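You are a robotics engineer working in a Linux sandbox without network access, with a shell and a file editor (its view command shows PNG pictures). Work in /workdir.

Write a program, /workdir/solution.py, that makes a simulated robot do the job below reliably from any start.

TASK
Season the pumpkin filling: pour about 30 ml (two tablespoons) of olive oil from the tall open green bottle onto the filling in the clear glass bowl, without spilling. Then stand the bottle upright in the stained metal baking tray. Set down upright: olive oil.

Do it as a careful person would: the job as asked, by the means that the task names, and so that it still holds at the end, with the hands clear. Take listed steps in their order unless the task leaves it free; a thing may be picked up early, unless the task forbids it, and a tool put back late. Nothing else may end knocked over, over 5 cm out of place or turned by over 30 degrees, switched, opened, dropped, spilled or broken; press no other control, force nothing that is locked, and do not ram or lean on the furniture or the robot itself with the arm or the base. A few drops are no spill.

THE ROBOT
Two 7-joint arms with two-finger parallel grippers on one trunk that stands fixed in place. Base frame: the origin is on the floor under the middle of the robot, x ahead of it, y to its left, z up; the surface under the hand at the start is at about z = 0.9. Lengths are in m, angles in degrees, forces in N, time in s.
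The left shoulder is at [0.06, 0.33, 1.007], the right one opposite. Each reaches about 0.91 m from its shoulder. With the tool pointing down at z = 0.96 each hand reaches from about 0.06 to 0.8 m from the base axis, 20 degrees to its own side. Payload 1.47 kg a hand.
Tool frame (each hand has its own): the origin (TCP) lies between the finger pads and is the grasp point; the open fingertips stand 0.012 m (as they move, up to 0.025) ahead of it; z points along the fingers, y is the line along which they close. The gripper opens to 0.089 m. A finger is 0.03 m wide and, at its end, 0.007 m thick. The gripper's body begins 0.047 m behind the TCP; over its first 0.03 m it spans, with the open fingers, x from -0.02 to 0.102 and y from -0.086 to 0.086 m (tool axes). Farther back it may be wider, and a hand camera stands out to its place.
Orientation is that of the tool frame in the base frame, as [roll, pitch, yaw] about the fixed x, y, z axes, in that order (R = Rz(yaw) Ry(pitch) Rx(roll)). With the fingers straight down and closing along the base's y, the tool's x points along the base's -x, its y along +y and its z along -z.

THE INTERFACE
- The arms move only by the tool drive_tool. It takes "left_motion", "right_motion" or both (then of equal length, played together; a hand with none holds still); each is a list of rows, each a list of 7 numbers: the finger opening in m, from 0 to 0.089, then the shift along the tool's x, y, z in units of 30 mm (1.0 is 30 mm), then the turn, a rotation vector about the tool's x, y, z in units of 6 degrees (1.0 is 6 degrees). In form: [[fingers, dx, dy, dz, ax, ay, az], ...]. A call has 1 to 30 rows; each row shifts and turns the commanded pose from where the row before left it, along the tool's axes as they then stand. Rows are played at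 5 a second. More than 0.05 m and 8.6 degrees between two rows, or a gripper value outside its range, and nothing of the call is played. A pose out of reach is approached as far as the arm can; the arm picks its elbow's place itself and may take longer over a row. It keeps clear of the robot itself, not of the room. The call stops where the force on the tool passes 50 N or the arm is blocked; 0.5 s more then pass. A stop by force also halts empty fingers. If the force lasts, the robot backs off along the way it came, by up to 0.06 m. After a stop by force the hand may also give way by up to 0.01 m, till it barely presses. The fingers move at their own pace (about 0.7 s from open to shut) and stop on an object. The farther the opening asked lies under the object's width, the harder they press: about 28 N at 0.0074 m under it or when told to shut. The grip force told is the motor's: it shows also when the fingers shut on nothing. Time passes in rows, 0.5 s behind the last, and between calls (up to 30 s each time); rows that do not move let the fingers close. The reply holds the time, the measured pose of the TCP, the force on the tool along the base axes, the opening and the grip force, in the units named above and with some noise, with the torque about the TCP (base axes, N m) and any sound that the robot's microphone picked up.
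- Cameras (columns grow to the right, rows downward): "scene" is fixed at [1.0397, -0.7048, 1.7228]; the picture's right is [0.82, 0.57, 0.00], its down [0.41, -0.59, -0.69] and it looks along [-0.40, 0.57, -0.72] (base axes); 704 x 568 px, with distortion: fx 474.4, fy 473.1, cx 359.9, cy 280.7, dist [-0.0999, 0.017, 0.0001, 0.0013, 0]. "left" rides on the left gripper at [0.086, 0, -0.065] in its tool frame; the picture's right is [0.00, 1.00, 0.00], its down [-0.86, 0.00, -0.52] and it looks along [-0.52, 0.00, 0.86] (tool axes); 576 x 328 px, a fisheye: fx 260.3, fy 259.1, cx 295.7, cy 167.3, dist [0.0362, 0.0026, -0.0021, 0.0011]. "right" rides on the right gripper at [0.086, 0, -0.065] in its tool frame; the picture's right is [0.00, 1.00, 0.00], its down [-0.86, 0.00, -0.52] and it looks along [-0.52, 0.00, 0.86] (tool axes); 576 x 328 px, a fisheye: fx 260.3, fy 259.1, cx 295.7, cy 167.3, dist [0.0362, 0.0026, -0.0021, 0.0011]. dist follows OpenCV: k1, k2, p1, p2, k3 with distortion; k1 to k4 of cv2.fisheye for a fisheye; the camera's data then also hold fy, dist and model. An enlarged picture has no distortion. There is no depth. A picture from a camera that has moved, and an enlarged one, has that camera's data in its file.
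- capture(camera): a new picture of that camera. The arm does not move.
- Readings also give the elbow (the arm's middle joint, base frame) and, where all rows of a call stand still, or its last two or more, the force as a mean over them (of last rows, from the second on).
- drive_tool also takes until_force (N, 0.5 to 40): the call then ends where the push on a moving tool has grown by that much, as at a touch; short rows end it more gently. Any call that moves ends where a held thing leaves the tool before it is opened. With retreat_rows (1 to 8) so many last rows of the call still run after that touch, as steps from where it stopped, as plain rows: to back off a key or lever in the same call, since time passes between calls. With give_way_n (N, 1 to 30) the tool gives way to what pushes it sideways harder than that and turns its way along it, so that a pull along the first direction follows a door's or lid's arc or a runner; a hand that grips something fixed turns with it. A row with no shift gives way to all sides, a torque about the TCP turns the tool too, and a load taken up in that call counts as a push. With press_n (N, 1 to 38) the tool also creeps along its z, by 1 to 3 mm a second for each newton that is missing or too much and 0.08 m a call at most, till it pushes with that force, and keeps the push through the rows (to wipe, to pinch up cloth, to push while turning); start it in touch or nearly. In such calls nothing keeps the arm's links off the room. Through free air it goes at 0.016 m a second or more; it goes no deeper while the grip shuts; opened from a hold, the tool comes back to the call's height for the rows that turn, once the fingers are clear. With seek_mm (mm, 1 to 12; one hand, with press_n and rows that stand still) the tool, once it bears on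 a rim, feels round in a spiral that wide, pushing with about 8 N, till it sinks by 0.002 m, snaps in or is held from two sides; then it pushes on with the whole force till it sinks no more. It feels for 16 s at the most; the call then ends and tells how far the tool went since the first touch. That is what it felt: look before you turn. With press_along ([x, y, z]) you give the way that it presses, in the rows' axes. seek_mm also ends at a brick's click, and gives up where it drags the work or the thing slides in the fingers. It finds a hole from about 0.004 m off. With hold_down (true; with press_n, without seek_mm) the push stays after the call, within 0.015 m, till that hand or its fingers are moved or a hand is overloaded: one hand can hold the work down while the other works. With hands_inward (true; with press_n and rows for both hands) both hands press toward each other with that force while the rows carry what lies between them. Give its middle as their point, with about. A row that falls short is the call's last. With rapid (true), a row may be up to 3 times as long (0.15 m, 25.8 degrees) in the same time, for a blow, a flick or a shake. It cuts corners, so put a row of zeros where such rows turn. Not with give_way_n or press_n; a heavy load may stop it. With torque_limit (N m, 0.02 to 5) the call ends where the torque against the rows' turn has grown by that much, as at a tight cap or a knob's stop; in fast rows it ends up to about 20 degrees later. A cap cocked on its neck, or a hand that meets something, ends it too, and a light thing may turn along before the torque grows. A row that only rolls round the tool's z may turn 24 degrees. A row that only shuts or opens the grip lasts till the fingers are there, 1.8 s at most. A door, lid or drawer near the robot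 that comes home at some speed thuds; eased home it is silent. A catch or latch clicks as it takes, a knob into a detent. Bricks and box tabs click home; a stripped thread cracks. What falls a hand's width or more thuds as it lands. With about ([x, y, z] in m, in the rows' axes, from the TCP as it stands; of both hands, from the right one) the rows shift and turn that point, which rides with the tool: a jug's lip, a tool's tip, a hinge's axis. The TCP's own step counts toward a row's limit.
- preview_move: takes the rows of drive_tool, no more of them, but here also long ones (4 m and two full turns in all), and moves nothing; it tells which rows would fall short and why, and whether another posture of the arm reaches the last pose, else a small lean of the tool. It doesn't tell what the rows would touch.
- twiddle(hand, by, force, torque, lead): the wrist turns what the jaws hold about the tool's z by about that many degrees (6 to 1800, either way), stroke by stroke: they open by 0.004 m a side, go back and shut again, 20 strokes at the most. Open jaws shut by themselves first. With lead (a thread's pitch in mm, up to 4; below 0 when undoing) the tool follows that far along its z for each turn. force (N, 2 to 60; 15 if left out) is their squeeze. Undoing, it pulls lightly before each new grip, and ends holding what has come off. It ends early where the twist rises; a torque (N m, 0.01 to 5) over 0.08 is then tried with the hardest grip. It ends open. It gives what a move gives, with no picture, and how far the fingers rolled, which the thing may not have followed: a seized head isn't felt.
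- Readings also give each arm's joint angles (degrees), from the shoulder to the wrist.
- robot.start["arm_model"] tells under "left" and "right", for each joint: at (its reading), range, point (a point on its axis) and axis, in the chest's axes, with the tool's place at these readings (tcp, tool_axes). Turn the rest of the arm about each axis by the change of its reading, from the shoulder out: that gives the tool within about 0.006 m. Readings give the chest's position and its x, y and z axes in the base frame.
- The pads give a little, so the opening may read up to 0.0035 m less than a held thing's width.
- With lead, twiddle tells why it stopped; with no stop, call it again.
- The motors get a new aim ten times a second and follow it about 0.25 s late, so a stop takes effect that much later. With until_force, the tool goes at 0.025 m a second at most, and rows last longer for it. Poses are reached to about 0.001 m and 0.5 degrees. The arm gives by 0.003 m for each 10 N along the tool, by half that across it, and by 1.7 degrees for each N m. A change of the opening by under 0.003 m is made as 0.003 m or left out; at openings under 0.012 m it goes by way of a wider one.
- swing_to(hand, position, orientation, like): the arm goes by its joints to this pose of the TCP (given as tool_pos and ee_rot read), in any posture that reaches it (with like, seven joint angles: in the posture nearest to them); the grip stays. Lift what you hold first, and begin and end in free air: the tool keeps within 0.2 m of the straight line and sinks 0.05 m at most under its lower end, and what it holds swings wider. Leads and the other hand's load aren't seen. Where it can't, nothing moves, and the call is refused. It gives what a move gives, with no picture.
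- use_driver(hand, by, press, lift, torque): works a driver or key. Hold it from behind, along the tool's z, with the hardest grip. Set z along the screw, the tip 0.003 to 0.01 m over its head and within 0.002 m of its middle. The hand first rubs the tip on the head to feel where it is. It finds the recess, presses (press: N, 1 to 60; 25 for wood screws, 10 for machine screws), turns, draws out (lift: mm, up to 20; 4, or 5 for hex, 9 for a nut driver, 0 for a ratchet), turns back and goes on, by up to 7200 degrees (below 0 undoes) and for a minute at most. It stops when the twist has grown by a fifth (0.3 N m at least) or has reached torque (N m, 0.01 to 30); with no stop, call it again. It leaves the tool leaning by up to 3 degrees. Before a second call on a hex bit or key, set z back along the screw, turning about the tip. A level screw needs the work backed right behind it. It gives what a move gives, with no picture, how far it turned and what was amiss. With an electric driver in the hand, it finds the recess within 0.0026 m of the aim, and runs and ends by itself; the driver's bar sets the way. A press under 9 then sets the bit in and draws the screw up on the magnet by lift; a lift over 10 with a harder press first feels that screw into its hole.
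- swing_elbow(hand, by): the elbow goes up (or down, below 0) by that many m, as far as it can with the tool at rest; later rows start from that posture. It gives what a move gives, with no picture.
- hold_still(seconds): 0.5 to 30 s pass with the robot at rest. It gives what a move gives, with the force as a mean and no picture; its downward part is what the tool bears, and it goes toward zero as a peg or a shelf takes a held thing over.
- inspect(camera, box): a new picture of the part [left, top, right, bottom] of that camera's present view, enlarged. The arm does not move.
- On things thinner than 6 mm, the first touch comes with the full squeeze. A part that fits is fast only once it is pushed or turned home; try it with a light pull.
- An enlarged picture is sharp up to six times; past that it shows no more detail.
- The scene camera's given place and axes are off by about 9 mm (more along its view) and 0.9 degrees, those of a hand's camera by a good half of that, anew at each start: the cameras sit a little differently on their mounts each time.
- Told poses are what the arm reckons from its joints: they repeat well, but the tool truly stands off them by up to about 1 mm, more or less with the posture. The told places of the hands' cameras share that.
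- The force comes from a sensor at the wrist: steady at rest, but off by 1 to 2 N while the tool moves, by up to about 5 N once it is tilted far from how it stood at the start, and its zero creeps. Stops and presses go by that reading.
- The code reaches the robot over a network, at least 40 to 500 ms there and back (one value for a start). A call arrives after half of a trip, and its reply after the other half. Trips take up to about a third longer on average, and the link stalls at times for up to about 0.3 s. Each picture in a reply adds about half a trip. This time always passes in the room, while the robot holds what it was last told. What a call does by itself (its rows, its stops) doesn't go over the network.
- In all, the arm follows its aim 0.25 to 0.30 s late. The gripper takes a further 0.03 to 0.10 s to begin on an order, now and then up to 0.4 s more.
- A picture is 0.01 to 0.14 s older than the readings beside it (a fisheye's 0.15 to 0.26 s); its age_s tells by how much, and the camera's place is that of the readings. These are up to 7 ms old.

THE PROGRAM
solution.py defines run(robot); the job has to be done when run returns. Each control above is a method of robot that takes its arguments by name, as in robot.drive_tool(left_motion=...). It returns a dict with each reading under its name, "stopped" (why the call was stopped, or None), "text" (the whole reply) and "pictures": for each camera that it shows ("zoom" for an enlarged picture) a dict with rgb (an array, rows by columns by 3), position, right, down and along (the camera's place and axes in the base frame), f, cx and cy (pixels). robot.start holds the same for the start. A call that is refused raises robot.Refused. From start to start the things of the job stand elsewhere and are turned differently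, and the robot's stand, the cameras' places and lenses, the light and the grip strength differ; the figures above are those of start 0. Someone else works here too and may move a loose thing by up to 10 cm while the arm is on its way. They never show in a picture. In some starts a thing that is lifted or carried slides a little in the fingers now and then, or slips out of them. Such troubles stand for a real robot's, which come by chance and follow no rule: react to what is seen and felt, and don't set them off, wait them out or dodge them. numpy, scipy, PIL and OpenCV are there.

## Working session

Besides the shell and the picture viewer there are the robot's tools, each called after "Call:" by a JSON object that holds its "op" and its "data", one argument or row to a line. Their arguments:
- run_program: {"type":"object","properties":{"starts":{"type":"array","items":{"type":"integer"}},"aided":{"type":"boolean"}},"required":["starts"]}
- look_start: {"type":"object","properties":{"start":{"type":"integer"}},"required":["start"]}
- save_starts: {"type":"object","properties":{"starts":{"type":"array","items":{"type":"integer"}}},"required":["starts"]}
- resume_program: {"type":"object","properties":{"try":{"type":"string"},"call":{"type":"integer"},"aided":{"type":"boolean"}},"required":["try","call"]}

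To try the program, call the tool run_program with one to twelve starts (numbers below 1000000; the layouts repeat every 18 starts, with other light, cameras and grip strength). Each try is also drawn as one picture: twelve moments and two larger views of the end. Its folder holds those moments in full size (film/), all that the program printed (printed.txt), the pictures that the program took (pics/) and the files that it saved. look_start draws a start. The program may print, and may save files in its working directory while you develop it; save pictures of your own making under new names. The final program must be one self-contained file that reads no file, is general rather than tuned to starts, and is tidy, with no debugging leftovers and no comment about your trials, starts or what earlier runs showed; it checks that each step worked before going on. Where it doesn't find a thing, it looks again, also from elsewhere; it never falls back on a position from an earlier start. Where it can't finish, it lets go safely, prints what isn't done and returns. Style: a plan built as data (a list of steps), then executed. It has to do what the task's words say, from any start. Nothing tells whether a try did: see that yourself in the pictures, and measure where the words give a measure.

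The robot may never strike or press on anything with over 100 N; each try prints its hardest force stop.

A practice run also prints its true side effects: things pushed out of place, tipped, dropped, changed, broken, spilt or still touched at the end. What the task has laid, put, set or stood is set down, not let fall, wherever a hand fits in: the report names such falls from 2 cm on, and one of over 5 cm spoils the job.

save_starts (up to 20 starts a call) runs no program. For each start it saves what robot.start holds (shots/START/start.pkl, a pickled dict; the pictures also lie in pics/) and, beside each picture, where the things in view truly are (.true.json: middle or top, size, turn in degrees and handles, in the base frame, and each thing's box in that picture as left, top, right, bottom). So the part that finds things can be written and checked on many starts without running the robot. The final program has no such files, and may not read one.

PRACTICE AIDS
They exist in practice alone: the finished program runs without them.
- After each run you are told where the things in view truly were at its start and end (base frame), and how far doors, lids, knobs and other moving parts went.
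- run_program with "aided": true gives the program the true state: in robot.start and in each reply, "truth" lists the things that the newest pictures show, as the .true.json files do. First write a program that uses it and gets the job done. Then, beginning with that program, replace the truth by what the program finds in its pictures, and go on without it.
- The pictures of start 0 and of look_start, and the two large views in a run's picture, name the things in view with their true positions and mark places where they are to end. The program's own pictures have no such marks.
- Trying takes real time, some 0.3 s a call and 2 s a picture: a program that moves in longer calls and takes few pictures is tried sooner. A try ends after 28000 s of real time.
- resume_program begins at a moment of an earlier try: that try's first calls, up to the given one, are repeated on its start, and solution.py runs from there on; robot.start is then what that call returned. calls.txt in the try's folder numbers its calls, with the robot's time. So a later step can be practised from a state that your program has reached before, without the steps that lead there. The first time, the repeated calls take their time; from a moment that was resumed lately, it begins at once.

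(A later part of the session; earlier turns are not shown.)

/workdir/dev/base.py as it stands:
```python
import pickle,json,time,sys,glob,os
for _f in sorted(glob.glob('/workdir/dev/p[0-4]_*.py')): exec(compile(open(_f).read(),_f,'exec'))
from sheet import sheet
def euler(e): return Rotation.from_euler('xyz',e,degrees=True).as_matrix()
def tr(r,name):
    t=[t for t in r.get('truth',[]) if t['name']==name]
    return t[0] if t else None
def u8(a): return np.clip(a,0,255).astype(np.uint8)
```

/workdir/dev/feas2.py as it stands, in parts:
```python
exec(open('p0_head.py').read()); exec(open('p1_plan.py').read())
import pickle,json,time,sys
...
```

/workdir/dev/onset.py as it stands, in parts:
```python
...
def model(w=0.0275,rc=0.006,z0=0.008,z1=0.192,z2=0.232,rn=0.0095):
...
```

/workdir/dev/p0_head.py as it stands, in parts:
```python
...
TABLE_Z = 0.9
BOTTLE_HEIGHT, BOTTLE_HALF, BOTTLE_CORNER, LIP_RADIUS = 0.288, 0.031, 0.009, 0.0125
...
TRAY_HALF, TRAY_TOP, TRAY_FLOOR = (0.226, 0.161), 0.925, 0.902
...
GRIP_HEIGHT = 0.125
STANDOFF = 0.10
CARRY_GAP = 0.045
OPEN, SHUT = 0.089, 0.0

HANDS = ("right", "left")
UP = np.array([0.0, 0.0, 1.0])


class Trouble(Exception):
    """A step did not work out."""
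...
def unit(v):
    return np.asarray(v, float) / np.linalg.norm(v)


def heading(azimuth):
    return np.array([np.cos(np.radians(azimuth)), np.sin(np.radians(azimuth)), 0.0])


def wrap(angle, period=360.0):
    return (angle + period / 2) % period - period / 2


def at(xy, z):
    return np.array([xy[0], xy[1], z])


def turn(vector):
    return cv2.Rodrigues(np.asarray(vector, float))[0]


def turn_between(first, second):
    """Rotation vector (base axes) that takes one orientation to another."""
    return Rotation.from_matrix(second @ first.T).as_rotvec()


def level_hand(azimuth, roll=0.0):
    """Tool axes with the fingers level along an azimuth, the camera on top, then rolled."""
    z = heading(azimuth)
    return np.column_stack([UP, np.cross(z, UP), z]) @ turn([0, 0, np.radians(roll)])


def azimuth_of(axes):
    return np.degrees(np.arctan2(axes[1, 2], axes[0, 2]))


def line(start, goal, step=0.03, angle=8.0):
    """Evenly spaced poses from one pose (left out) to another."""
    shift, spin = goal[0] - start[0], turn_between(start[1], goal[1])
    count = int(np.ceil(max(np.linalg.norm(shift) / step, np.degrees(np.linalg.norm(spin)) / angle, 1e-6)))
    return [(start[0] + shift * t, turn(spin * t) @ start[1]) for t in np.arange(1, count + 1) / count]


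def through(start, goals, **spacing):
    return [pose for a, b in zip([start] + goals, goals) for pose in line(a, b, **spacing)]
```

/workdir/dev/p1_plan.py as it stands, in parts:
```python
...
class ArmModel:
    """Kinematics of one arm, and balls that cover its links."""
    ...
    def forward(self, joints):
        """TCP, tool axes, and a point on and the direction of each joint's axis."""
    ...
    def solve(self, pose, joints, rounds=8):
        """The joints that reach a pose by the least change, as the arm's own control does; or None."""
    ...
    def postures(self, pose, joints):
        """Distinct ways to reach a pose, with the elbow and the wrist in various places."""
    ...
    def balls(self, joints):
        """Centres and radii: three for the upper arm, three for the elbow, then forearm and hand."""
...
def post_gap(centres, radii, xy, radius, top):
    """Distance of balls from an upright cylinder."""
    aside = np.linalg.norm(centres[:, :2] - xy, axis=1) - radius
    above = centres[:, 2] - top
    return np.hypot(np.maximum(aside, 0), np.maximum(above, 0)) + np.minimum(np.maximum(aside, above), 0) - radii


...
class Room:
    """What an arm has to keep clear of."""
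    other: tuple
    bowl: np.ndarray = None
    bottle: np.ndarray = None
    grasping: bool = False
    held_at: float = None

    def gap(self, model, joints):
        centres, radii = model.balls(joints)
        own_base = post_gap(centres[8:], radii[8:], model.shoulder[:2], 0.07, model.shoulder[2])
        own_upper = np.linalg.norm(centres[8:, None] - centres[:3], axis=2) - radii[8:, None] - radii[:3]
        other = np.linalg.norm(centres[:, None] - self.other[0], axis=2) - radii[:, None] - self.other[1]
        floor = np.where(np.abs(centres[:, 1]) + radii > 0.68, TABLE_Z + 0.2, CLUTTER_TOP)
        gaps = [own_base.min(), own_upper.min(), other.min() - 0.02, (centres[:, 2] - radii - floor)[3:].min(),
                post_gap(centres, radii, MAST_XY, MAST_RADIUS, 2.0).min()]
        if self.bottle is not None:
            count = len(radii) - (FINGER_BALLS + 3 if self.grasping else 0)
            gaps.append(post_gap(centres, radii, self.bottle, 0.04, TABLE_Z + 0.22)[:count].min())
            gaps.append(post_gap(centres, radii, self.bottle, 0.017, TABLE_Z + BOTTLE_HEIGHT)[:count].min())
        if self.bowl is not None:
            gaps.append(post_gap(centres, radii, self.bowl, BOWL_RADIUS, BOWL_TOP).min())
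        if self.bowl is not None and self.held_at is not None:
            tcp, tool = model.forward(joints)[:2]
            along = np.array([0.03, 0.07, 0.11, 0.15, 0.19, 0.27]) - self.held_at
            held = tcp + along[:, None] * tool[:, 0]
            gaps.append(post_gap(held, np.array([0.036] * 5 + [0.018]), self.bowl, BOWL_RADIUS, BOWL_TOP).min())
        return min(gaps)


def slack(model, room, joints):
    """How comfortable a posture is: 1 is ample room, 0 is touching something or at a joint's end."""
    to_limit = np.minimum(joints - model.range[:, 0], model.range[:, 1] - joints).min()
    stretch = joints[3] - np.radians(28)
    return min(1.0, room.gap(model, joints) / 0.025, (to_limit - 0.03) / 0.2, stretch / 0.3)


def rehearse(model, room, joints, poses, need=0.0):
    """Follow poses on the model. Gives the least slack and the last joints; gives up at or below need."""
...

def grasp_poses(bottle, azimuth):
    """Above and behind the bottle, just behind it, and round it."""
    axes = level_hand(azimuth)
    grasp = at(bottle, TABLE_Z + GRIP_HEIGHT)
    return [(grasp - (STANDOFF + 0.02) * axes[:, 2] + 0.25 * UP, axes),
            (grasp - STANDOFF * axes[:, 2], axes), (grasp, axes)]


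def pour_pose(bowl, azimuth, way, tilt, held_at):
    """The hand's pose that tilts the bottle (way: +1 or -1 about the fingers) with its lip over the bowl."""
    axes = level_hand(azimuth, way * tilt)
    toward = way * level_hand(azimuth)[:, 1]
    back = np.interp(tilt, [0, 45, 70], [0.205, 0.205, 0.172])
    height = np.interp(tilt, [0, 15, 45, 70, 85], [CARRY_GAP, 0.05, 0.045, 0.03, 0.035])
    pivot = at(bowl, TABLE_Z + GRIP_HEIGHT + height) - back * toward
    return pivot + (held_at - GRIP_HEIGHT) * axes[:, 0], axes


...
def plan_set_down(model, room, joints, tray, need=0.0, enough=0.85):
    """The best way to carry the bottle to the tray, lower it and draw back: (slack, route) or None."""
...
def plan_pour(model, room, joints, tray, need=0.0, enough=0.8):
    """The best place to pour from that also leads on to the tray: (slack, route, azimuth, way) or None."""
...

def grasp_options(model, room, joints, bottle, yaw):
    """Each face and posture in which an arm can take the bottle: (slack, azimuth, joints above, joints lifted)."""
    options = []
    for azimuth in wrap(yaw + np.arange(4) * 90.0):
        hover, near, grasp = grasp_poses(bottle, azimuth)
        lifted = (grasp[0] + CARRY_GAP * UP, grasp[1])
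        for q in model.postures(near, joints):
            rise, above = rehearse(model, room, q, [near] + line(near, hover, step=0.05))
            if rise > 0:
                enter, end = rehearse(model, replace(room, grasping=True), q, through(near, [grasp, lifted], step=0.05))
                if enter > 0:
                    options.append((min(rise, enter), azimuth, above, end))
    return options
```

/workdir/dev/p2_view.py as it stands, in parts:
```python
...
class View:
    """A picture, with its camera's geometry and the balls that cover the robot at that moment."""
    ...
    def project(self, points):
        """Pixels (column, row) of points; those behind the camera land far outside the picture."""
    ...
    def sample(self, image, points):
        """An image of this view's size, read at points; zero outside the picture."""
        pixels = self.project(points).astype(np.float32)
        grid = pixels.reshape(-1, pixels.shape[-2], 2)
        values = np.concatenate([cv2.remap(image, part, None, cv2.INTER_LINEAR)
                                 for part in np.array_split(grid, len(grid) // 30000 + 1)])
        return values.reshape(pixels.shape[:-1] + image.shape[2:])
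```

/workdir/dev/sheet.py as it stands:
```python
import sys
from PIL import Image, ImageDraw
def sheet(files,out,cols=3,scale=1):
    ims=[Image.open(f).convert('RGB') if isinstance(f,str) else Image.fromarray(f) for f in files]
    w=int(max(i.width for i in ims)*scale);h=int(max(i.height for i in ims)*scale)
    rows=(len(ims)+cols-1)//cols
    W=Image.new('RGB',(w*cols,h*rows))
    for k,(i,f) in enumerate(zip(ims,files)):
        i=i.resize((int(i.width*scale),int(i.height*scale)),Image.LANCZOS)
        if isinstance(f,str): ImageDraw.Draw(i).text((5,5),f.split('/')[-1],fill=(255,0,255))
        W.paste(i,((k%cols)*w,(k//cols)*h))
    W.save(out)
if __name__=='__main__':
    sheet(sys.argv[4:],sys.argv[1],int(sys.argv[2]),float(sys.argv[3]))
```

```bash
cd /workdir/dev && python - <<'E'
s=open('p1_plan.py').read()
s=s.replace('''    grasping: bool = False
    held_at: float = None
''','''    leeway: float = 0.0
    grasping: bool = False
    held_at: float = None
''')
s=s.replace('''            gaps.append(post_gap(centres, radii, self.bottle, 0.017, TABLE_Z + BOTTLE_HEIGHT)[:count].min())
''','''            gaps.append(post_gap(centres, radii, self.bottle, 0.017 + self.leeway, TABLE_Z + BOTTLE_HEIGHT)[:count].min())
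''')
a=s.index('def grasp_poses'); b=s.index('def pour_pose')
s=s[:a]+'''def watch_pose(eye, target):
    """The hand's pose that puts its camera at eye, upright and looking at target."""
    along = unit(np.subtract(target, eye))
    right = unit(np.cross(along, UP))
    axes = np.column_stack([right, np.cross(along, right), along]) @ CAMERA_AXES
    return np.array(eye) - axes @ CAMERA_PLACE, axes


def grasp_poses(bottle, azimuth, standoff):
    """Above the bottle and looking down at it, just behind it, and round it."""
    axes = level_hand(azimuth)
    grasp = at(bottle, TABLE_Z + GRIP_HEIGHT)
    return [(grasp - (standoff + 0.02) * axes[:, 2] + 0.22 * UP, axes @ turn([0, -np.radians(HOVER_PITCH), 0])),
            (grasp - standoff * axes[:, 2], axes), (grasp, axes)]


'''+s[b:]
a=s.index('def grasp_options')
s=s[:a]+'''def rehearse_swing(model, room, start, goal):
    """The least slack on the straight way between two sets of joint angles."""
    return min(slack(model, room, start + (goal - start) * t) for t in np.linspace(0.05, 1, 20))


def rehearse_entry(model, room, joints, near, grasp):
    """Follow the hand from behind the bottle round it and up with it."""
    lifted = (grasp[0] + CARRY_GAP * UP, grasp[1])
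    return rehearse(model, replace(room, grasping=True), joints, through(near, [grasp, lifted], step=0.05))


@dataclass(frozen=True)
class Grasp:
    """From which side the bottle is taken, and the joints with which the hand hovers before it."""
    hand: str
    azimuth: float
    skew: float
    standoff: float
    hover: np.ndarray


def grasp_options(hand, model, room, joints, yaw, skew, standoff):
    """Each face and posture in which an arm can take the bottle: (slack, grasp, joints with the bottle lifted)."""
    for azimuth in wrap(yaw + skew + np.arange(4) * 90.0):
        hover, near, grasp = grasp_poses(room.bottle, azimuth, standoff)
        for q in model.postures(near, joints):
            rise, above = rehearse(model, room, q, [near] + line(near, hover, step=0.05))
            enter, lifted = rehearse_entry(model, room, q, near, grasp) if rise > 0 else (rise, q)
            if enter > 0:
                swing = rehearse_swing(model, replace(room, leeway=0.04), joints, above)
                yield min(rise, enter, swing), Grasp(hand, azimuth, skew, standoff, above), lifted


def plan_grasp(models, joints, bottle, yaw, bowl, tray, liking):
    """The grasp, by either arm, that leaves the most room for the whole job; or None."""
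    rooms = {hand: Room(models[other].balls(joints[other]), bowl, bottle) for hand, other in zip(HANDS, HANDS[::-1])}
    best, best_worth = None, 0.0
    for standoff, skews, enough in GRASP_TIERS:
        options = [option for hand in HANDS for skew in skews
                   for option in grasp_options(hand, models[hand], rooms[hand], joints[hand], yaw, skew, standoff)]
        for least, grasp, lifted in sorted(options, key=lambda option: -min(option[0], 0.8) * liking(option[1])):
            need = best_worth / liking(grasp)
            if min(least, 0.8) > need:
                room = replace(rooms[grasp.hand], bottle=None, held_at=GRIP_HEIGHT)
                pour = plan_pour(models[grasp.hand], room, lifted, tray, need, min(least, 0.8))
                if pour:
                    best, best_worth = grasp, min(least, pour[0], 0.8) * liking(grasp)
        if best_worth > enough:
            break
    return best
'''
open('p1_plan.py','w').write(s)
s=open('p0_head.py').read()
s=s.replace('''STANDOFF = 0.10
''','''STANDOFF = 0.10
HOVER_PITCH = 25.0
GRASP_TIERS = ((STANDOFF, (0,), 0.3), (0.075, (0,), 0.2), (0.075, (7, -7), 0.1), (0.075, (14, -14), 0.0))
''')
s=s.replace('''HANDS = ("right", "left")
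''','''HANDS = ("right", "left")
CAMERA_PLACE = np.array([0.086, 0.0, -0.065])
CAMERA_AXES = Rotation.from_matrix([[0, 1, 0], [-0.856, 0, -0.517], [-0.517, 0, 0.856]]).as_matrix()
''')
open('p0_head.py','w').write(s)
E
cat > feas4.py <<'E'
exec(open('base.py').read())
d=pickle.load(open('../shots/0/start.pkl','rb'))
M={h:ArmModel(d,h) for h in HANDS}
print(level_hand(0)@turn([0,-np.radians(25),0]))
def setup(s):
    d=pickle.load(open(f'../shots/{s}/start.pkl','rb'))
    M={h:ArmModel(d,h) for h in HANDS}; J={}
    for h,sg in (('right',-1),('left',1)):
        q=np.radians(d[h+'_joint angles']); p=M[h].forward(q)[:2]
        up=(at(p[0],max(p[0][2],1.31)),p[1]); w=watch_pose((0.25,0.42*sg,1.38),(0.48,-0.05,0.95))
        for pose in through(p,[up,w]):
            q=M[h].solve(pose,q)
        J[h]=q
    return M,J
if __name__=='__main__':
  for s in range(18):
    M,J=setup(s)
    if s<3: print({h:(np.degrees(J[h]).round(),M[h].forward(J[h])[0].round(3)) for h in J})
    T={t['name']:t for t in json.load(open(f'../shots/{s}/pics/000_scene.true.json'))['things']}
    B=np.array(T['olive oil bottle']['centre'][:2]); t0=time.time(); yaw=T['olive oil bottle']['yaw']
    bowl=np.array(T['glass mixing bowl']['centre'][:2]);tray=(np.array(T['baking tray']['top'][:2]),T['baking tray']['yaw'])
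    opts=[(h[0],round(o[1].azimuth),round(o[0],2)) for h,ot in zip(HANDS,HANDS[::-1]) for o in grasp_options(h,M[h],Room(M[ot].balls(J[ot]),bowl,B),J[h],yaw,0,0.1)]
    g=plan_grasp(M,J,B,yaw,bowl,tray,lambda g:1)
    print(s,B,yaw,round(time.time()-t0,1),g and (g.hand,round(g.azimuth),g.skew,g.standoff,np.degrees(g.hover).round()),opts,flush=True)
E
python feas4.py
```

```text
[[ 0.42261826  0.          0.90630779]
 [ 0.         -1.          0.        ]
 [ 0.90630779  0.         -0.42261826]]
{'right': (array([ 10., -69., -39., 132.,  35.,  83., -70.]), array([ 0.273, -0.383,  1.281])), 'left': (array([ -6., -54., -38., 130.,  52.,  99., -85.]), array([0.273, 0.373, 1.286]))}
0 [0.439 0.095] 38.0 0.7 ('right', 38, 0, 0.1, array([ 83., -43., -19., 134., -64.,  37.,  59.])) [('r', 38, np.float64(0.81)), ('r', 38, np.float64(0.92)), ('r', 128, np.float64(0.37)), ('r', 128, np.float64(0.8)), ('r', 128, np.float64(0.9)), ('r', 128, np.float64(0.71)), ('r', 128, np.float64(0.92)), ('l', 38, np.float64(-0.95)), ('l', 38, np.float64(-0.62)), ('l', 38, np.float64(-1.72)), ('l', 38, np.float64(-0.71))]
{'right': (array([ -6., -58., -36., 130.,  46.,  94., -80.]), array([ 0.273, -0.383,  1.281])), 'left': (array([  5., -63., -41., 132.,  45.,  90., -78.]), array([0.273, 0.373, 1.286]))}
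1 [0.492 0.035] -174.0 0.9 ('right', 6, 0, 0.1, array([ 77., -25.,  -5., 120., -67.,  67.,  84.])) [('r', 6, np.float64(0.92)), ('r', 6, np.float64(0.92)), ('r', 6, np.float64(0.92)), ('r', 6, np.float64(0.92)), ('r', 6, np.float64(0.92)), ('r', 96, np.float64(0.92)), ('r', 96, np.float64(0.92)), ('r', 96, np.float64(0.92)), ('r', 96, np.float64(0.92)), ('r', 96, np.float64(0.92)), ('l', -84, np.float64(0.92)), ('l', -84, np.float64(0.92)), ('l', -84, np.float64(0.92)), ('l', -84, np.float64(0.92)), ('l', -84, np.float64(0.91)), ('l', 6, np.float64(0.84)), ('l', 6, np.float64(0.92)), ('l', 6, np.float64(0.58)), ('l', 6, np.float64(0.92)), ('l', 6, np.float64(0.6))]
{'right': (array([  8., -68., -39., 132.,  36.,  84., -71.]), array([ 0.273, -0.383,  1.281])), 'left': (array([-15., -49., -35., 130.,  56., 106., -89.]), array([0.273, 0.373, 1.286]))}
2 [ 0.289 -0.074] -75.0 0.5 ('right', 105, 0, 0.1, array([ 51., -45., -41., 121.,  37.,  90., -84.])) [('r', 105, np.float64(0.92)), ('r', 105, np.float64(0.92)), ('r', 105, np.float64(0.92)), ('r', 105, np.float64(0.92)), ('r', 105, np.float64(0.92)), ('r', 105, np.float64(0.92))]
3 [ 0.325 -0.011] -121.0 0.7 ('right', 149, 0, 0.1, array([ 159.,  -42., -113.,   53.,   29.,  123.,  -90.])) [('r', 149, np.float64(0.92)), ('r', 149, np.float64(0.92)), ('r', 149, np.float64(0.92)), ('r', 149, np.float64(0.92)), ('r', 149, np.float64(0.92)), ('r', 149, np.float64(0.92)), ('l', -121, np.float64(0.92)), ('l', -121, np.float64(0.92)), ('l', -121, np.float64(0.92)), ('l', -121, np.float64(0.92)), ('l', -121, np.float64(0.92)), ('l', -31, np.float64(0.07))]
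4 [ 0.434 -0.065] 70.0 0.8 ('right', 70, 0, 0.1, array([ 33., -48., -23., 134.,  42.,  59., -70.])) [('r', 70, np.float64(0.91)), ('r', 70, np.float64(0.92)), ('r', 70, np.float64(0.92)), ('r', 70, np.float64(0.91)), ('r', 70, np.float64(0.83)), ('r', -20, np.float64(-0.3)), ('r', -20, np.float64(0.34)), ('r', -20, np.float64(-0.69)), ('r', -20, np.float64(0.92)), ('r', -20, np.float64(-0.79)), ('l', -110, np.float64(0.92)), ('l', -110, np.float64(0.92)), ('l', -110, np.float64(0.92)), ('l', -110, np.float64(0.92)), ('l', -110, np.float64(0.92)), ('l', -20, np.float64(0.92)), ('l', -20, np.float64(0.92)), ('l', -20, np.float64(0.92)), ('l', -20, np.float64(0.92)), ('l', -20, np.float64(0.92))]
5 [0.496 0.082] -114.0 0.6 ('right', -24, 0, 0.1, array([ 76.,  20.,   4.,  67., -66., 104.,  94.])) [('r', -24, np.float64(0.92)), ('r', -24, np.float64(0.92)), ('r', -24, np.float64(0.2)), ('r', -24, np.float64(0.92)), ('r', 66, np.float64(0.92)), ('r', 66, np.float64(0.92)), ('r', 66, np.float64(0.92)), ('r', 66, np.float64(0.92)), ('l', -24, np.float64(0.39))]
6 [ 0.261 -0.146] 72.0 0.6 ('right', 162, 0, 0.1, array([ 142.,  -42., -101.,   62.,   26.,  138.,  -97.])) [('r', 162, np.float64(0.91)), ('r', 162, np.float64(0.92)), ('r', 162, np.float64(0.92)), ('r', 162, np.float64(0.87)), ('r', 162, np.float64(0.6)), ('l', -108, np.float64(0.92)), ('l', -108, np.float64(0.92)), ('l', -108, np.float64(0.92)), ('l', -108, np.float64(0.92)), ('l', -108, np.float64(0.92))]
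7 [0.242 0.03 ] -43.0 0.6 ('right', 137, 0, 0.1, array([  55.,   -3.,  -42.,   94.,   58.,  119., -107.])) [('r', 137, np.float64(0.92)), ('r', 137, np.float64(0.92)), ('r', 137, np.float64(0.92)), ('r', 137, np.float64(0.92)), ('r', 137, np.float64(0.92)), ('l', -133, np.float64(0.9)), ('l', -133, np.float64(0.92)), ('l', -133, np.float64(0.92)), ('l', -133, np.float64(0.92)), ('l', -133, np.float64(0.9))]
8 [0.495 0.026] 66.0 0.6 ('right', 66, 0, 0.1, array([ 33., -34., -11., 128.,  53.,  45., -70.])) [('r', 66, np.float64(0.92)), ('r', 66, np.float64(0.92)), ('r', 66, np.float64(0.92)), ('r', 66, np.float64(0.92)), ('r', 66, np.float64(0.92)), ('r', -24, np.float64(0.42)), ('r', -24, np.float64(0.62)), ('r', -24, np.float64(-0.73)), ('r', -24, np.float64(0.19)), ('r', -24, np.float64(-1.37)), ('l', -24, np.float64(0.9)), ('l', -24, np.float64(0.76))]
9 [ 0.472 -0.309] -104.0 0.9 ('right', 76, 0, 0.075, array([ -42.,   -5.,   -2.,   97.,   61.,  116., -106.])) []
10 [ 0.471 -0.116] -106.0 0.8 ('right', -16, 0, 0.1, array([ 46., -33.,  19., 124., -55.,  78.,  86.])) [('r', -16, np.float64(0.48)), ('r', -16, np.float64(0.92)), ('r', -16, np.float64(0.44)), ('r', -16, np.float64(0.92)), ('r', -16, np.float64(0.26)), ('r', 74, np.float64(0.92)), ('r', 74, np.float64(0.91)), ('r', 74, np.float64(0.92)), ('r', 74, np.float64(0.92)), ('r', 74, np.float64(0.92)), ('r', 74, np.float64(0.92)), ('l', -106, np.float64(0.92)), ('l', -106, np.float64(0.92)), ('l', -106, np.float64(0.92)), ('l', -106, np.float64(0.92)), ('l', -106, np.float64(0.92)), ('l', -16, np.float64(0.92)), ('l', -16, np.float64(0.92)), ('l', -16, np.float64(0.92)), ('l', -16, np.float64(0.92)), ('l', -16, np.float64(0.88))]
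11 [ 0.215 -0.009] 108.0 0.5 ('right', 108, 0, 0.1, array([ 30., -45., -19., 130.,  52.,  94., -88.])) [('r', 108, np.float64(0.92)), ('r', 108, np.float64(0.92)), ('r', 108, np.float64(0.92)), ('r', 108, np.float64(0.92)), ('r', 108, np.float64(0.92))]
12 [0.403 0.104] 76.0 0.7 ('right', 76, 0, 0.1, array([  8., -38.,  14., 129.,  70.,  60., -77.])) [('r', 76, np.float64(0.91)), ('r', 76, np.float64(0.92)), ('r', 76, np.float64(0.92)), ('r', 76, np.float64(0.92)), ('r', -14, np.float64(-0.06)), ('r', -14, np.float64(0.03)), ('r', -14, np.float64(-0.44)), ('l', -104, np.float64(0.91)), ('l', -104, np.float64(0.92)), ('l', -104, np.float64(0.92)), ('l', -104, np.float64(0.92)), ('l', -104, np.float64(0.92))]
13 [0.428 0.041] 2.0 0.8 ('right', 2, 0, 0.1, array([ 55., -25.,  21., 118., -56.,  72.,  86.])) [('r', 2, np.float64(0.73)), ('r', 2, np.float64(0.92)), ('r', 2, np.float64(0.19)), ('r', 2, np.float64(0.92)), ('r', 2, np.float64(0.15)), ('r', 92, np.float64(0.92)), ('r', 92, np.float64(0.92)), ('r', 92, np.float64(0.92)), ('r', 92, np.float64(0.92)), ('r', 92, np.float64(0.91)), ('l', 2, np.float64(0.5)), ('l', 2, np.float64(0.58)), ('l', 2, np.float64(0.53)), ('l', 2, np.float64(0.78)), ('l', 2, np.float64(0.54)), ('l', -88, np.float64(0.92)), ('l', -88, np.float64(0.91)), ('l', -88, np.float64(0.92)), ('l', -88, np.float64(0.92)), ('l', -88, np.float64(0.92))]
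14 [0.466 0.033] -145.0 0.6 ('right', 125, 0, 0.1, array([-16.,  44.,  53.,  43.,  33., 111., -84.])) [('r', 35, np.float64(0.29)), ('r', 35, np.float64(0.51)), ('r', 125, np.float64(0.64)), ('r', 125, np.float64(0.73)), ('r', 125, np.float64(0.8)), ('r', 125, np.float64(0.87)), ('l', -55, np.float64(0.83)), ('l', -55, np.float64(0.65)), ('l', 35, np.float64(-0.51)), ('l', 35, np.float64(-0.33)), ('l', 35, np.float64(-0.69))]
15 [0.274 0.033] 32.0 0.6 ('right', 122, 0, 0.1, array([   8.,  -13.,   -1.,  106.,   62.,  111., -104.])) [('r', 122, np.float64(0.92)), ('r', 122, np.float64(0.92)), ('r', 122, np.float64(0.92)), ('r', 122, np.float64(0.92)), ('r', 122, np.float64(0.92))]
16 [ 0.255 -0.14 ] -157.0 0.6 ('right', 113, 0, 0.1, array([ 43., -36., -46., 113.,  39., 111., -96.])) [('r', -67, np.float64(-0.53)), ('r', -67, np.float64(-0.78)), ('r', 113, np.float64(0.92)), ('r', 113, np.float64(0.92)), ('r', 113, np.float64(0.92)), ('r', 113, np.float64(0.92)), ('r', 113, np.float64(0.92)), ('r', 113, np.float64(0.92))]
17 [0.48  0.025] -3.0 0.8 ('right', -3, 0, 0.1, array([ 80., -18.,  -3., 113., -66.,  79.,  90.])) [('r', -3, np.float64(0.92)), ('r', -3, np.float64(0.92)), ('r', -3, np.float64(0.32)), ('r', -3, np.float64(0.92)), ('r', -3, np.float64(0.22)), ('r', 87, np.float64(0.92)), ('r', 87, np.float64(0.92)), ('r', 87, np.float64(0.92)), ('r', 87, np.float64(0.92)), ('r', 87, np.float64(0.91)), ('r', 87, np.float64(0.92)), ('l', -3, np.float64(0.91)), ('l', -3, np.float64(0.92)), ('l', -3, np.float64(0.92)), ('l', -3, np.float64(0.92)), ('l', -3, np.float64(0.92)), ('l', -93, np.float64(0.9)), ('l', -93, np.float64(0.92)), ('l', -93, np.float64(0.92)), ('l', -93, np.float64(0.92)), ('l', -93, np.float64(0.92))]
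```

```bash
cd /workdir/dev && cat > p5_job.py <<'E'


# ---------------------------------------------------------------- the robot's controls

class Hardware:
    """The robot's controls, in terms of poses."""

    def __init__(self, robot):
        self.robot, self.now = robot, dict(robot.start)
        self.models = {hand: ArmModel(robot.start, hand) for hand in HANDS}
        self.openings = dict.fromkeys(HANDS, OPEN)

    def call(self, control, **arguments):
        try:
            reply = getattr(self.robot, control)(**arguments)
        except self.robot.Refused as refusal:
            raise Trouble(f"{control} was refused: {refusal}") from refusal
        self.now.update(reply)
        return reply

    def pose(self, hand):
        angles = self.now[f"{hand}_ee_rot"]
        return np.array(self.now[f"{hand}_tool_pos"]), Rotation.from_euler("xyz", angles, degrees=True).as_matrix()

    def joints(self, hand):
        return np.radians(self.now[f"{hand}_joint angles"])

    def balls(self, hand):
        return self.models[hand].balls(self.joints(hand))

    def drive(self, hand, poses, **options):
        """Drive through poses, one a row. Gives the reason if it was stopped."""
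        rows = [[self.openings[hand], *(a[1].T @ (b[0] - a[0]) / ROW_SHIFT).tolist(),
                 *(a[1].T @ turn_between(a[1], b[1]) / ROW_TURN).tolist()]
                for a, b in zip([self.pose(hand)] + poses, poses)]
        for first in range(0, len(rows), ROWS_A_CALL):
            reply = self.call("drive_tool", **{f"{hand}_motion": rows[first:first + ROWS_A_CALL]}, **options)
            if reply["stopped"]:
                return reply["stopped"]
        return None

    def follow(self, hand, poses):
        """Drive through poses in free air, and make sure that the hand arrived."""
        stopped = self.drive(hand, poses)
        if stopped or not alike(self.pose(hand), poses[-1], 0.008, 3.0):
            raise Trouble(f"the {hand} hand did not arrive ({stopped or 'out of reach'})")

    def move(self, hand, goals, step=0.025, angle=6.0):
        self.follow(hand, through(self.pose(hand), goals, step=step, angle=angle))

    def swing(self, hand, goal):
        """Go straight to a set of joint angles, in stages that are too short to stray."""
        start = self.joints(hand)
        stages = int(np.abs(goal - start).max() / np.radians(60)) + 1
        for joints in np.linspace(start, goal, stages + 1)[1:]:
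            tcp, axes = self.models[hand].forward(joints)[:2]
            with warnings.catch_warnings():
                warnings.simplefilter("ignore")  # Level hands lie at the roll-pitch-yaw singularity.
                angles = Rotation.from_matrix(axes).as_euler("xyz", degrees=True)
            reply = self.call("swing_to", hand=hand, position=tcp.tolist(), orientation=angles.tolist(),
                              like=np.degrees(joints).tolist())
            if reply["stopped"]:
                raise Trouble(f"the {hand} arm was stopped ({reply['stopped']})")

    def fingers(self, hand, opening):
        """Open or shut the fingers. Gives the gap that is left between them."""
        self.openings[hand] = opening
        self.drive(hand, [self.pose(hand)])
        return self.now[f"{hand}_finger_gap"]

    def upward_force(self, hand):
        return self.call("hold_still", seconds=0.6)[f"{hand}_mean force"][2]

    def look(self, camera):
        return View(self.call("capture", camera=camera)["pictures"][camera], self.hiding(camera))

    def zoom(self, camera, view, point, radius):
        """An enlarged picture of a ball-shaped place, from a camera that has not moved since it took view."""
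        middle = view.project(point)
        half = view.focal[0] * radius / np.linalg.norm(point - view.eye)
        box = np.concatenate([np.clip(middle - half, 0, view.size - 20), np.clip(middle + half, 20, view.size)])
        reply = self.call("inspect", camera=camera, box=[int(edge) for edge in box])
        return View(reply["pictures"]["zoom"], self.hiding(camera))

    def hiding(self, camera):
        """The balls of the robot that may hide something from a camera."""
        balls = [np.column_stack(self.balls(hand)) for hand in HANDS]
        return np.vstack([arm[:11] if hand == camera else arm for hand, arm in zip(HANDS, balls)])


# ---------------------------------------------------------------- the job

class Job:
    """What is known and what has been done so far."""

    def __init__(self, robot):
        self.arms = Hardware(robot)
        self.bottle = self.bowl = self.tray = None
        self.grasp = None
        self.watching = {}
        self.hand_is = "away"
        self.tare = 0.0
        self.gauge = None
        self.held_at = GRIP_HEIGHT
        self.trail = []
        self.station = None
        self.poured = 0.0
        self.onset_error = 0.0
        self.pulses = 0

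    @property
    def hand(self):
        return self.grasp.hand

    @property
    def idle(self):
        return HANDS[1 - HANDS.index(self.hand)]

    def arm(self, **things):
        """The working arm's model, what it has to keep clear of, and its joints."""
        return self.arms.models[self.hand], Room(self.arms.balls(self.idle), self.bowl, **things), self.arms.joints(self.hand)


def look_over_table(job):
    arms = job.arms
    for eye, target in WATCH_POSTS:
        for hand, side in zip(HANDS, (-1, 1)):
            tcp, axes = arms.pose(hand)
            arms.move(hand, [(at(tcp, max(tcp[2], WATCH_HEIGHT)), axes), watch_pose(np.multiply(eye, (1, side, 1)), target)])
            job.watching[hand] = arms.joints(hand)
        views = {camera: arms.look(camera) for camera in CAMERAS}
        bottle, bowl, tray = (find(list(views.values())) for find in (find_bottle, find_bowl, find_tray))
        if bottle is not None:
            closer = [arms.zoom(hand, views[hand], at(bottle.xy, TABLE_Z + 0.11), 0.16) for hand in HANDS]
            bottle = find_bottle(closer, bottle)
        missing = [name for name, thing in (("bottle", bottle), ("bowl", bowl), ("tray", tray)) if thing is None]
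        if not missing:
            job.bottle, job.bowl, job.tray = bottle, bowl, tray
            return
    raise Trouble(f"no {' and no '.join(missing)} in sight")


def reach_over_bottle(job):
    joints = {hand: job.arms.joints(hand) for hand in HANDS}
    grasp = plan_grasp(job.arms.models, joints, job.bottle.xy, job.bottle.yaw, job.bowl, job.tray, liking(job.bottle))
    if grasp is None:
        raise Trouble("neither arm has room to take the bottle")
    job.grasp, job.hand_is = grasp, "above"
    job.arms.swing(job.hand, grasp.hover)


def line_up(job):
    """Bring the open hand square behind the bottle, looking anew after every larger move."""
    arms, grasp = job.arms, job.grasp
    for _ in range(5):
        bottle = find_bottle([arms.look(job.hand)], job.bottle)
        if bottle is None:
            raise Trouble("the bottle is no longer in front of the hand")
        job.bottle, here = bottle, arms.pose(job.hand)
        azimuth = grasp.azimuth + wrap(bottle.yaw + grasp.skew - grasp.azimuth, 90)
        hover, near, around = grasp_poses(bottle.xy, azimuth, grasp.standoff)
        route = [hover, near] if job.hand_is == "above" else [near]
        model, room, joints = job.arm(bottle=bottle.xy)
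        least, joints = rehearse(model, room, joints, through(here, route))
        entry, lifted = rehearse_entry(model, room, joints, near, around)
        if min(least, entry) <= 0 or not plan_pour(model, replace(room, bottle=None, held_at=GRIP_HEIGHT), lifted, job.tray, enough=0):
            raise Trouble("the bottle now stands awkwardly for this grasp")
        job.hand_is = "behind"
        arms.move(job.hand, route)
        if alike(here, near, 0.015, 6.0):
            return
    raise Trouble("the bottle does not stay in one place")


def grip_bottle(job):
    arms = job.arms
    tcp, axes = arms.pose(job.hand)
    job.hand_is = "around"
    arms.move(job.hand, [(tcp + job.grasp.standoff * axes[:, 2], axes)], step=0.015)
    job.tare = arms.upward_force(job.hand)
    gap = arms.fingers(job.hand, SHUT)
    if not 2 * BOTTLE_HALF - 0.006 < gap < 2 * BOTTLE_HALF + 0.012:
        raise Trouble(f"the fingers shut to {1000 * gap:.0f} mm, which is not the bottle's width")
    job.gauge = Gauge(arms.look(job.hand), arms.pose(job.hand))
    job.held_at = arms.pose(job.hand)[0][2] - TABLE_Z


def weigh(job):
    return job.tare - job.arms.upward_force(job.hand)


def check_hold(job, slide_limit):
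    """Feel and see how the upright bottle hangs in the fingers. Gives what the gauge reads."""
    arms = job.arms
    weight = weigh(job)
    reading = job.gauge.read(arms.look(job.hand), arms.pose(job.hand))
    if reading is not None:
        job.held_at = reading.held_at
    if weight < LEAST_WEIGHT or reading is None:
        raise Trouble("the bottle has slipped from the grip")
    if job.held_at > GRIP_HEIGHT + slide_limit:
        raise Trouble(f"the bottle has slid {1000 * (job.held_at - GRIP_HEIGHT):.0f} mm down in the fingers")
    return reading


def carry(job, route):
    """Take the upright bottle along a level route, just over the things on the table."""
    tcp, axes = job.arms.pose(job.hand)
    height = TABLE_Z + CARRY_GAP + job.held_at
    job.arms.move(job.hand, [(at(place, height), turned) for place, turned in [(tcp, axes)] + route], step=0.02, angle=5)


def lift_bottle(job):
    job.hand_is = "holding"
    job.trail = [job.arms.pose(job.hand)]
    tcp, axes = job.trail[0]
    job.arms.move(job.hand, [(tcp + CARRY_GAP * UP, axes)], step=0.01)
    check_hold(job, LIFT_SLIDE)


def carry_to_bowl(job):
    for _ in range(4):
        plan = plan_pour(*job.arm(held_at=job.held_at), job.tray)
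        if plan is None:
            raise Trouble("there is no room to pour with this grasp")
        route, job.station = plan[1], plan[2:]
        job.trail += route
        carry(job, route)
        bowl = find_bowl([job.arms.look(camera) for camera in ("scene", job.idle)])
        if bowl is None:
            raise Trouble("the bowl is not to be seen")
        moved, job.bowl = np.linalg.norm(bowl - job.bowl) > BOWL_MOVED, bowl
        if not moved:
            return
    raise Trouble("the bowl does not stay in one place")


def tip_bottle(job, tilt):
    """Tip the bottle over the bowl for a moment and right it again. Gives the tilt that it reached."""
    arms = job.arms

    def poses(tilts):
        return [pour_pose(job.bowl, *job.station, angle, job.held_at) for angle in tilts]

    def tilted():
        return np.degrees(np.arccos(arms.pose(job.hand)[1][2, 0]))

    try:
        arms.move(job.hand, poses([0]))
        arms.follow(job.hand, poses([*np.linspace(0, tilt - 10, 15)[1:], tilt - 6]))
        arms.follow(job.hand, poses([tilt - 3, tilt]))
        reached = tilted()
        arms.drive(job.hand, [arms.pose(job.hand)] * DWELL_ROWS + poses([reached - 3, *np.linspace(reached - 8, 0, 15)]))
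    finally:
        if tilted() > 3:
            arms.follow(job.hand, poses(np.linspace(tilted(), 0, 16)[1:]))
    return reached


def pour(job):
    """Pour in short goes, reading the oil's level after each, until the amount is right."""
    before = check_hold(job, CARRY_SLIDE)
    while job.poured < POUR_ML - POUR_SLACK:
        if job.pulses >= MOST_PULSES:
            raise Trouble("the oil does not come out as it should")
        wanted = (POUR_ML - job.poured) * (1.0 if job.poured else FIRST_SHARE)
        onset = onset_tilt(before.level)
        reached = tip_bottle(job, onset + job.onset_error + wanted / ML_PER_DEGREE)
        job.pulses += 1
        after = check_hold(job, np.inf)
        amount = oil_volume(before.level) - oil_volume(after.level)
        job.poured += amount
        job.onset_error = reached - onset - amount / ML_PER_DEGREE
        print(f"tipped to {reached:.1f} degrees: {amount:.1f} ml, {job.poured:.1f} ml in all")
        before = after


def carry_to_tray(job):
    for _ in range(4):
        job.tray = find_tray([job.arms.look(camera) for camera in ("scene", job.idle)])
        if job.tray is None:
            raise Trouble("the tray is not to be seen")
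        if well_inside(job.tray, job.arms.pose(job.hand)[0], 0.09):
            return
        plan = plan_set_down(*job.arm(held_at=job.held_at), job.tray)
        if plan is None:
            raise Trouble("the tray is out of reach with this grasp")
        job.trail += plan[1]
        carry(job, plan[1])
    raise Trouble("the tray does not stay in one place")


def lower_bottle(job):
    """Lower the bottle slowly until what lies under it takes its weight."""
    arms = job.arms
    for _ in range(3):
        if weigh(job) < LEAST_WEIGHT:
            return
        tcp, axes = arms.pose(job.hand)
        lowest = at(tcp, TABLE_Z + GRIP_HEIGHT - 0.008)
        arms.drive(job.hand, line((tcp, axes), (lowest, axes), step=0.005), until_force=4)
    if weigh(job) >= LEAST_WEIGHT:
        raise Trouble("nothing takes the bottle's weight")


def let_go(job):
    """Open the fingers and draw them back from the standing bottle."""
    arms = job.arms
    if arms.fingers(job.hand, OPEN) < OPEN - 0.01:
        raise Trouble("the fingers do not open")
    job.hand_is = "around"
    tcp, axes = arms.pose(job.hand)
    job.bottle = replace(job.bottle, xy=tcp[:2], yaw=azimuth_of(axes))
    arms.move(job.hand, [(tcp - job.grasp.standoff * axes[:, 2], axes)], step=0.015)
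    job.hand_is = "behind"


def check_result(job):
    bottle = find_bottle([job.arms.look(job.hand)], job.bottle)
    if bottle is None or not well_inside(job.tray, bottle.xy, 0.06):
        raise Trouble("the bottle is not seen standing in the tray")


def release(job):
    """Stand a held bottle back where it was taken from, and get the fingers off it."""
    if job.hand_is == "holding":
        if len(job.trail) > 1:
            carry(job, job.trail[-2::-1])
            job.trail = job.trail[:1]
        lower_bottle(job)
    if job.hand_is in ("holding", "around"):
        let_go(job)


def withdraw(job):
    """Take the working arm back to where it watches the table from."""
    release(job)
    if job.hand_is == "behind":
        tcp, axes = job.arms.pose(job.hand)
        job.arms.drive(job.hand, line((tcp, axes), grasp_poses(tcp + job.grasp.standoff * axes[:, 2], azimuth_of(axes), job.grasp.standoff)[0]))
        job.hand_is = "above"
    if job.hand_is == "above":
        job.arms.swing(job.hand, job.watching[job.hand])
        job.hand_is = "away"


@dataclass(frozen=True)
class Step:
    """One step of the plan; if it fails, remedy is run and the plan goes on from the step resume."""
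    name: str
    action: object
    remedy: object
    resume: object


PLAN = [
    Step("find the bottle, the bowl and the tray", look_over_table, withdraw, look_over_table),
    Step("reach over the bottle", reach_over_bottle, withdraw, look_over_table),
    Step("line up with the bottle", line_up, withdraw, look_over_table),
    Step("grip the bottle", grip_bottle, release, line_up),
    Step("lift the bottle", lift_bottle, release, line_up),
    Step("carry the bottle to the bowl", carry_to_bowl, release, line_up),
    Step("pour the oil onto the filling", pour, release, line_up),
    Step("carry the bottle to the tray", carry_to_tray, release, line_up),
    Step("set the bottle down in the tray", lower_bottle, release, line_up),
    Step("let go of the bottle", let_go, release, check_result),
    Step("see that the bottle stands in the tray", check_result, withdraw, look_over_table),
]


def run(robot):
    job, index, setbacks = Job(robot), 0, 0
    while index < len(PLAN):
        step = PLAN[index]
        try:
            step.action(job)
            index += 1
        except Trouble as trouble:
            print(f"Could not {step.name}: {trouble}.")
            setbacks += 1
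            try:
                step.remedy(job)
            except Trouble as further:
                print(f"Could not recover: {further}.")
                break
            if setbacks > MOST_SETBACKS:
                break
            index = [other.action for other in PLAN].index(step.resume)
    if index < len(PLAN):
        print("Not done: " + "; ".join(step.name for step in PLAN[index:]) + ".")
    else:
        print(f"Done: about {job.poured:.0f} ml poured, and the bottle stands in the tray.")
E
python - <<'E'
s=open('p0_head.py').read()
s=s.replace('''HANDS = ("right", "left")
''','''LIFT_SLIDE, CARRY_SLIDE = 0.012, 0.03
BOWL_MOVED = 0.02
LEAST_WEIGHT = 3.5
MOST_SETBACKS = 10

# The pour (ml).
POUR_ML, POUR_SLACK = 30.0, 3.5
FIRST_SHARE = 0.7
ML_PER_DEGREE = 11.0
DWELL_ROWS = 4
MOST_PULSES = 10

# The robot.
WATCH_HEIGHT = 1.31
WATCH_POSTS = (((0.25, 0.42, 1.38), (0.48, -0.05, 0.95)), ((0.45, 0.48, 1.36), (0.42, -0.05, 0.95)))
ROW_SHIFT, ROW_TURN, ROWS_A_CALL = 0.03, np.radians(6), 30
HANDS = ("right", "left")
CAMERAS = ("scene",) + HANDS
''')
s=s.replace('''def line(start''','''def alike(first, second, distance, angle):
    """Whether two poses lie within a distance and an angle of each other."""
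    turned = np.degrees(np.linalg.norm(turn_between(first[1], second[1])))
    return np.linalg.norm(first[0] - second[0]) < distance and turned < angle


def well_inside(tray, place, margin):
    """Whether a place lies at least a margin inside the tray's outer edge."""
    offset = at(place[:2] - tray[0], 0)
    return all(abs(offset @ heading(tray[1] + 90 * i)) < TRAY_HALF[i] - margin for i in (0, 1))


def line(start''')
open('p0_head.py','w').write(s)
E
cat > aid1.py <<'E'


# ================= aided data collection
import pickle
LOG=[]; TRUTH={}; MODE={}
_call=Hardware.call
def _logged(self,control,**a):
    r=_call(self,control,**a)
    import inspect as I
    tag=[f.function for f in I.stack(0) if f.function in {s.action.__name__ for s in PLAN}|{'release','withdraw','tip_bottle','extra'}]
    for t in r.get('truth',[]):
        old=TRUTH.get(t['name']); TRUTH[t['name']]=t
        k='centre' if 'centre' in t else 'top'
        if old and np.linalg.norm(np.subtract(t[k],old[k])[:2])>0.008 and not (t['name'].startswith('olive') and JOB[0].hand_is=='holding'):
            print('MOVED',t['name'],old[k],t[k],old['yaw'],t['yaw'],tag,self.now['time'])
    LOG.append((control,tag,a,r,{k:v for k,v in self.now.items() if k not in('pictures','text')},dict(TRUTH),JOB[0].grasp and JOB[0].hand))
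    return r
Hardware.call=_logged
JOB=[]
_init=Job.__init__
def _jinit(self,robot):
    _init(self,robot); JOB.append(self)
    for t in robot.start['truth']: TRUTH[t['name']]=t
Job.__init__=_jinit
@dataclass(frozen=True)
class Bottle:
    xy: np.ndarray
    yaw: float
def find_bottle(views,near=None):
    t=TRUTH['olive oil bottle']
    return Bottle(np.array(t['centre'][:2]),t['yaw']) if t['tilt']<5 else None
def find_bowl(views): return np.array(TRUTH['glass mixing bowl']['centre'][:2])
def find_tray(views): return np.array(TRUTH['baking tray']['top'][:2]),TRUTH['baking tray']['yaw']
def liking(b):
    def like(g):
        label=abs(wrap(g.azimuth-b.yaw,180))>45
        return (1.0 if label==MODE['label'] else 0.4)*(1.0 if g.hand==MODE['hand'] else 0.8)
    return like
@dataclass
class Reading:
    held_at: float
    level: float
class Gauge:
    def __init__(s,view,pose): pass
    def read(s,v,pose):
        p,R=pose; t=TRUTH['olive oil bottle']
        held=0.144-(R.T@(np.array(t['centre'])-p))[0]
        h=np.arange(0.2,0.115,-0.0005); y=np.arange(-0.0135,0.0136,0.001)[:27]
        im=v.sample(v.rgb,p+(h[:,None,None]-held)*R[:,0]+y[None,:,None]*R[:,1]+0.028*R[:,2])
        g=np.log(im.sum(2)+10).reshape(len(h),3,9).mean(2)
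        sc=np.array([(g[i-6:i-1].mean(0)-np.percentile(g[i+1:],85,axis=0)).min() for i in range(6,len(h)-6)])
        ok=np.flatnonzero(sc>min(0.2,0.8*sc.max()))
        return Reading(held,h[6+(ok[0] if len(ok) else sc.argmax())]+0.003)
def onset_tilt(L): return np.interp(L,[0.11,0.15,0.18,0.19,0.2],[89.1,85.8,83.2,82,80.5])
def extra(job):
    a=job.arms; p=a.pose(job.hand)[0]+0.025*UP
    for c in ('scene',job.idle):
        v=[View(l[3]['pictures'][c]) for l in LOG if l[0]=='capture' and l[2]['camera']==c][-1]
        a.zoom(c,v,p,0.085)
def pour2(job):
    b=check_hold(job,CARRY_SLIDE); extra(job); t0=onset_tilt(b.level)
    print('level',round(b.level,4),'held',round(b.held_at,4),job.hand,'rel az',round(wrap(job.grasp.azimuth-job.bottle.yaw)),job.station)
    for e in (0.8,2.0,3.2):
        r=tip_bottle(job,t0+e); a=check_hold(job,1)
        print('tilt',round(r,2),'level',round(a.level,4),'held',round(a.held_at,4))
    extra(job)
PLAN[6]=Step(PLAN[6].name,pour2,release,line_up)
_run=run
def run(robot):
    k=int(abs(robot.start['pictures']['scene']['f'])*10)
    MODE.update(label=k%2==1,hand='left' if k%6<2 else 'right'); print(MODE)
    try: _run(robot)
    finally: pickle.dump(LOG,open('log.pkl','wb'))
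E
cat p0_head.py p1_plan.py p2_view.py p5_job.py aid1.py > ../solution.py; python -c "import ast;ast.parse(open('../solution.py').read())"; python -c "
import pickle;d=pickle.load(open('../shots/0/start.pkl','rb'));print(d.keys());print({k:v for k,v in d['pictures']['left'].items() if k!='rgb'})"
```

```text
dict_keys(['stopped', 'text', 'time', 'left_tool_pos', 'left_ee_rot', 'left_wrist_force', 'left_moment', 'left_finger_gap', 'left_grip_force', 'left_joint angles', 'left_elbow', 'right_tool_pos', 'right_ee_rot', 'right_wrist_force', 'right_moment', 'right_finger_gap', 'right_grip_force', 'right_joint angles', 'right_elbow', 'chest position', 'chest axes', 'pictures', 'arm_model'])
{'position': array([0.2045, 0.1325, 1.3535]), 'right': array([2.e-04, 1.e+00, 6.e-04]), 'down': array([ 8.561e-01, -5.000e-04,  5.169e-01]), 'along': array([ 5.169e-01,  4.000e-04, -8.561e-01]), 'f': 260.3, 'cx': 295.7, 'cy': 167.3, 'fy': 259.1, 'dist': array([ 0.0362,  0.0026, -0.0021,  0.0011]), 'model': 'fisheye', 'age_s': 0.173}
```

```bash
cd /workdir/dev && cat > feas5.py <<'E'
exec(open('base.py').read())
for s in range(18):
    d=pickle.load(open(f'../shots/{s}/start.pkl','rb'))
    T={t['name']:t for t in json.load(open(f'../shots/{s}/pics/000_scene.true.json'))['things']}
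    B=np.array(T['olive oil bottle']['centre'][:2])
    M={h:ArmModel(d,h) for h in HANDS}; J={h:np.radians(d[h+'_joint angles']) for h in HANDS}; out=[]
    for eye,target in WATCH_POSTS+WATCH_POSTS[:1]:
      for h,o,sg in (('right','left',-1),('left','right',1)):
        q=J[h]; p=M[h].forward(q)[:2]
        up=(at(p[0],max(p[0][2],1.31)),p[1]); w=watch_pose(np.multiply(eye,(1,sg,1)),target)
        room=Room(M[o].balls(J[o]),None,B); g=[];lim=[];lo=[]
        for pose in through(p,[up,w],step=0.025,angle=6):
            q=M[h].solve(pose,q); g.append(room.gap(M[h],q)); lim.append(np.minimum(q-M[h].range[:,0],M[h].range[:,1]-q).min())
            c,r=M[h].balls(q); lo.append((c[8:,2]-r[8:]).min())
        J[h]=q; out.append((round(min(g[1:]),3),round(min(lim),2),round(min(lo[3:]),2)))
    print(s,np.array(out).tolist())
E
python feas5.py
```

```text
0 [[0.124, 0.52, 1.23], [0.133, 0.62, 1.21], [0.06, 0.84, 1.21], [0.105, 0.95, 1.2], [0.067, 0.87, 1.23], [0.133, 0.88, 1.21]]
1 [[0.129, 0.65, 1.23], [0.132, 0.49, 1.19], [0.156, 0.93, 1.21], [0.092, 0.93, 1.19], [0.145, 0.9, 1.23], [0.119, 0.87, 1.2]]
2 [[0.123, 0.56, 1.23], [0.127, 0.56, 1.22], [0.066, 0.85, 1.21], [0.124, 0.39, 1.21], [0.072, 0.87, 1.23], [0.134, 0.39, 1.21]]
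3 [[0.055, 0.49, 1.23], [0.096, 0.67, 1.21], [0.088, 0.91, 1.21], [0.106, 0.89, 1.2], [0.091, 0.89, 1.23], [0.117, 0.16, 1.23]]
4 [[0.125, 0.53, 1.23], [0.132, 0.52, 1.18], [0.062, 0.84, 1.21], [0.082, 0.89, 1.18], [0.069, 0.87, 1.23], [0.111, 0.86, 1.19]]
5 [[0.133, 0.51, 1.23], [0.132, 0.48, 1.2], [0.072, 0.87, 1.21], [0.096, 0.93, 1.2], [0.077, 0.88, 1.23], [0.123, 0.88, 1.2]]
6 [[0.094, 0.49, 1.23], [0.132, 0.48, 1.2], [0.09, 0.92, 1.21], [0.102, 0.94, 1.2], [0.092, 0.89, 1.23], [0.13, 0.89, 1.21]]
7 [[0.121, 0.64, 1.23], [0.132, 0.46, 1.2], [0.153, 0.94, 1.21], [0.104, 0.95, 1.2], [0.147, 0.9, 1.23], [0.132, 0.89, 1.21]]
8 [[0.075, 0.49, 1.23], [0.133, 0.64, 1.21], [0.089, 0.91, 1.21], [0.106, 0.95, 1.2], [0.092, 0.89, 1.23], [0.118, 0.17, 1.23]]
9 [[0.093, 0.68, 1.23], [0.133, 0.68, 1.21], [0.024, 0.73, 1.21], [0.106, 0.94, 1.2], [0.036, 0.76, 1.23], [0.118, 0.17, 1.23]]
10 [[0.121, 0.55, 1.23], [0.132, 0.66, 1.2], [0.064, 0.85, 1.21], [0.103, 0.94, 1.2], [0.07, 0.87, 1.23], [0.131, 0.89, 1.21]]
11 [[0.083, 0.65, 1.23], [0.131, 0.49, 1.19], [0.154, 0.93, 1.21], [0.085, 0.91, 1.19], [0.145, 0.9, 1.23], [0.114, 0.86, 1.19]]
12 [[0.121, 0.51, 1.23], [0.073, 0.46, 1.2], [0.154, 0.93, 1.21], [0.1, 0.94, 1.2], [0.146, 0.9, 1.23], [0.127, 0.89, 1.21]]
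13 [[0.097, 0.49, 1.23], [0.133, 0.64, 1.2], [0.08, 0.89, 1.21], [0.103, 0.95, 1.2], [0.084, 0.88, 1.23], [0.132, 0.89, 1.21]]
14 [[0.048, 0.65, 1.23], [0.133, 0.65, 1.21], [0.154, 0.93, 1.21], [0.105, 0.95, 1.2], [0.145, 0.9, 1.23], [0.134, 0.87, 1.21]]
15 [[0.116, 0.51, 1.23], [0.116, 0.65, 1.2], [0.066, 0.85, 1.21], [0.101, 0.94, 1.2], [0.072, 0.87, 1.23], [0.129, 0.89, 1.21]]
16 [[0.118, 0.64, 1.23], [0.135, 0.56, 1.22], [0.121, 0.92, 1.21], [0.124, 0.41, 1.21], [0.117, 0.9, 1.23], [0.134, 0.4, 1.21]]
17 [[0.123, 0.52, 1.23], [0.132, 0.46, 1.2], [0.059, 0.83, 1.21], [0.101, 0.94, 1.2], [0.066, 0.87, 1.23], [0.128, 0.89, 1.21]]
```

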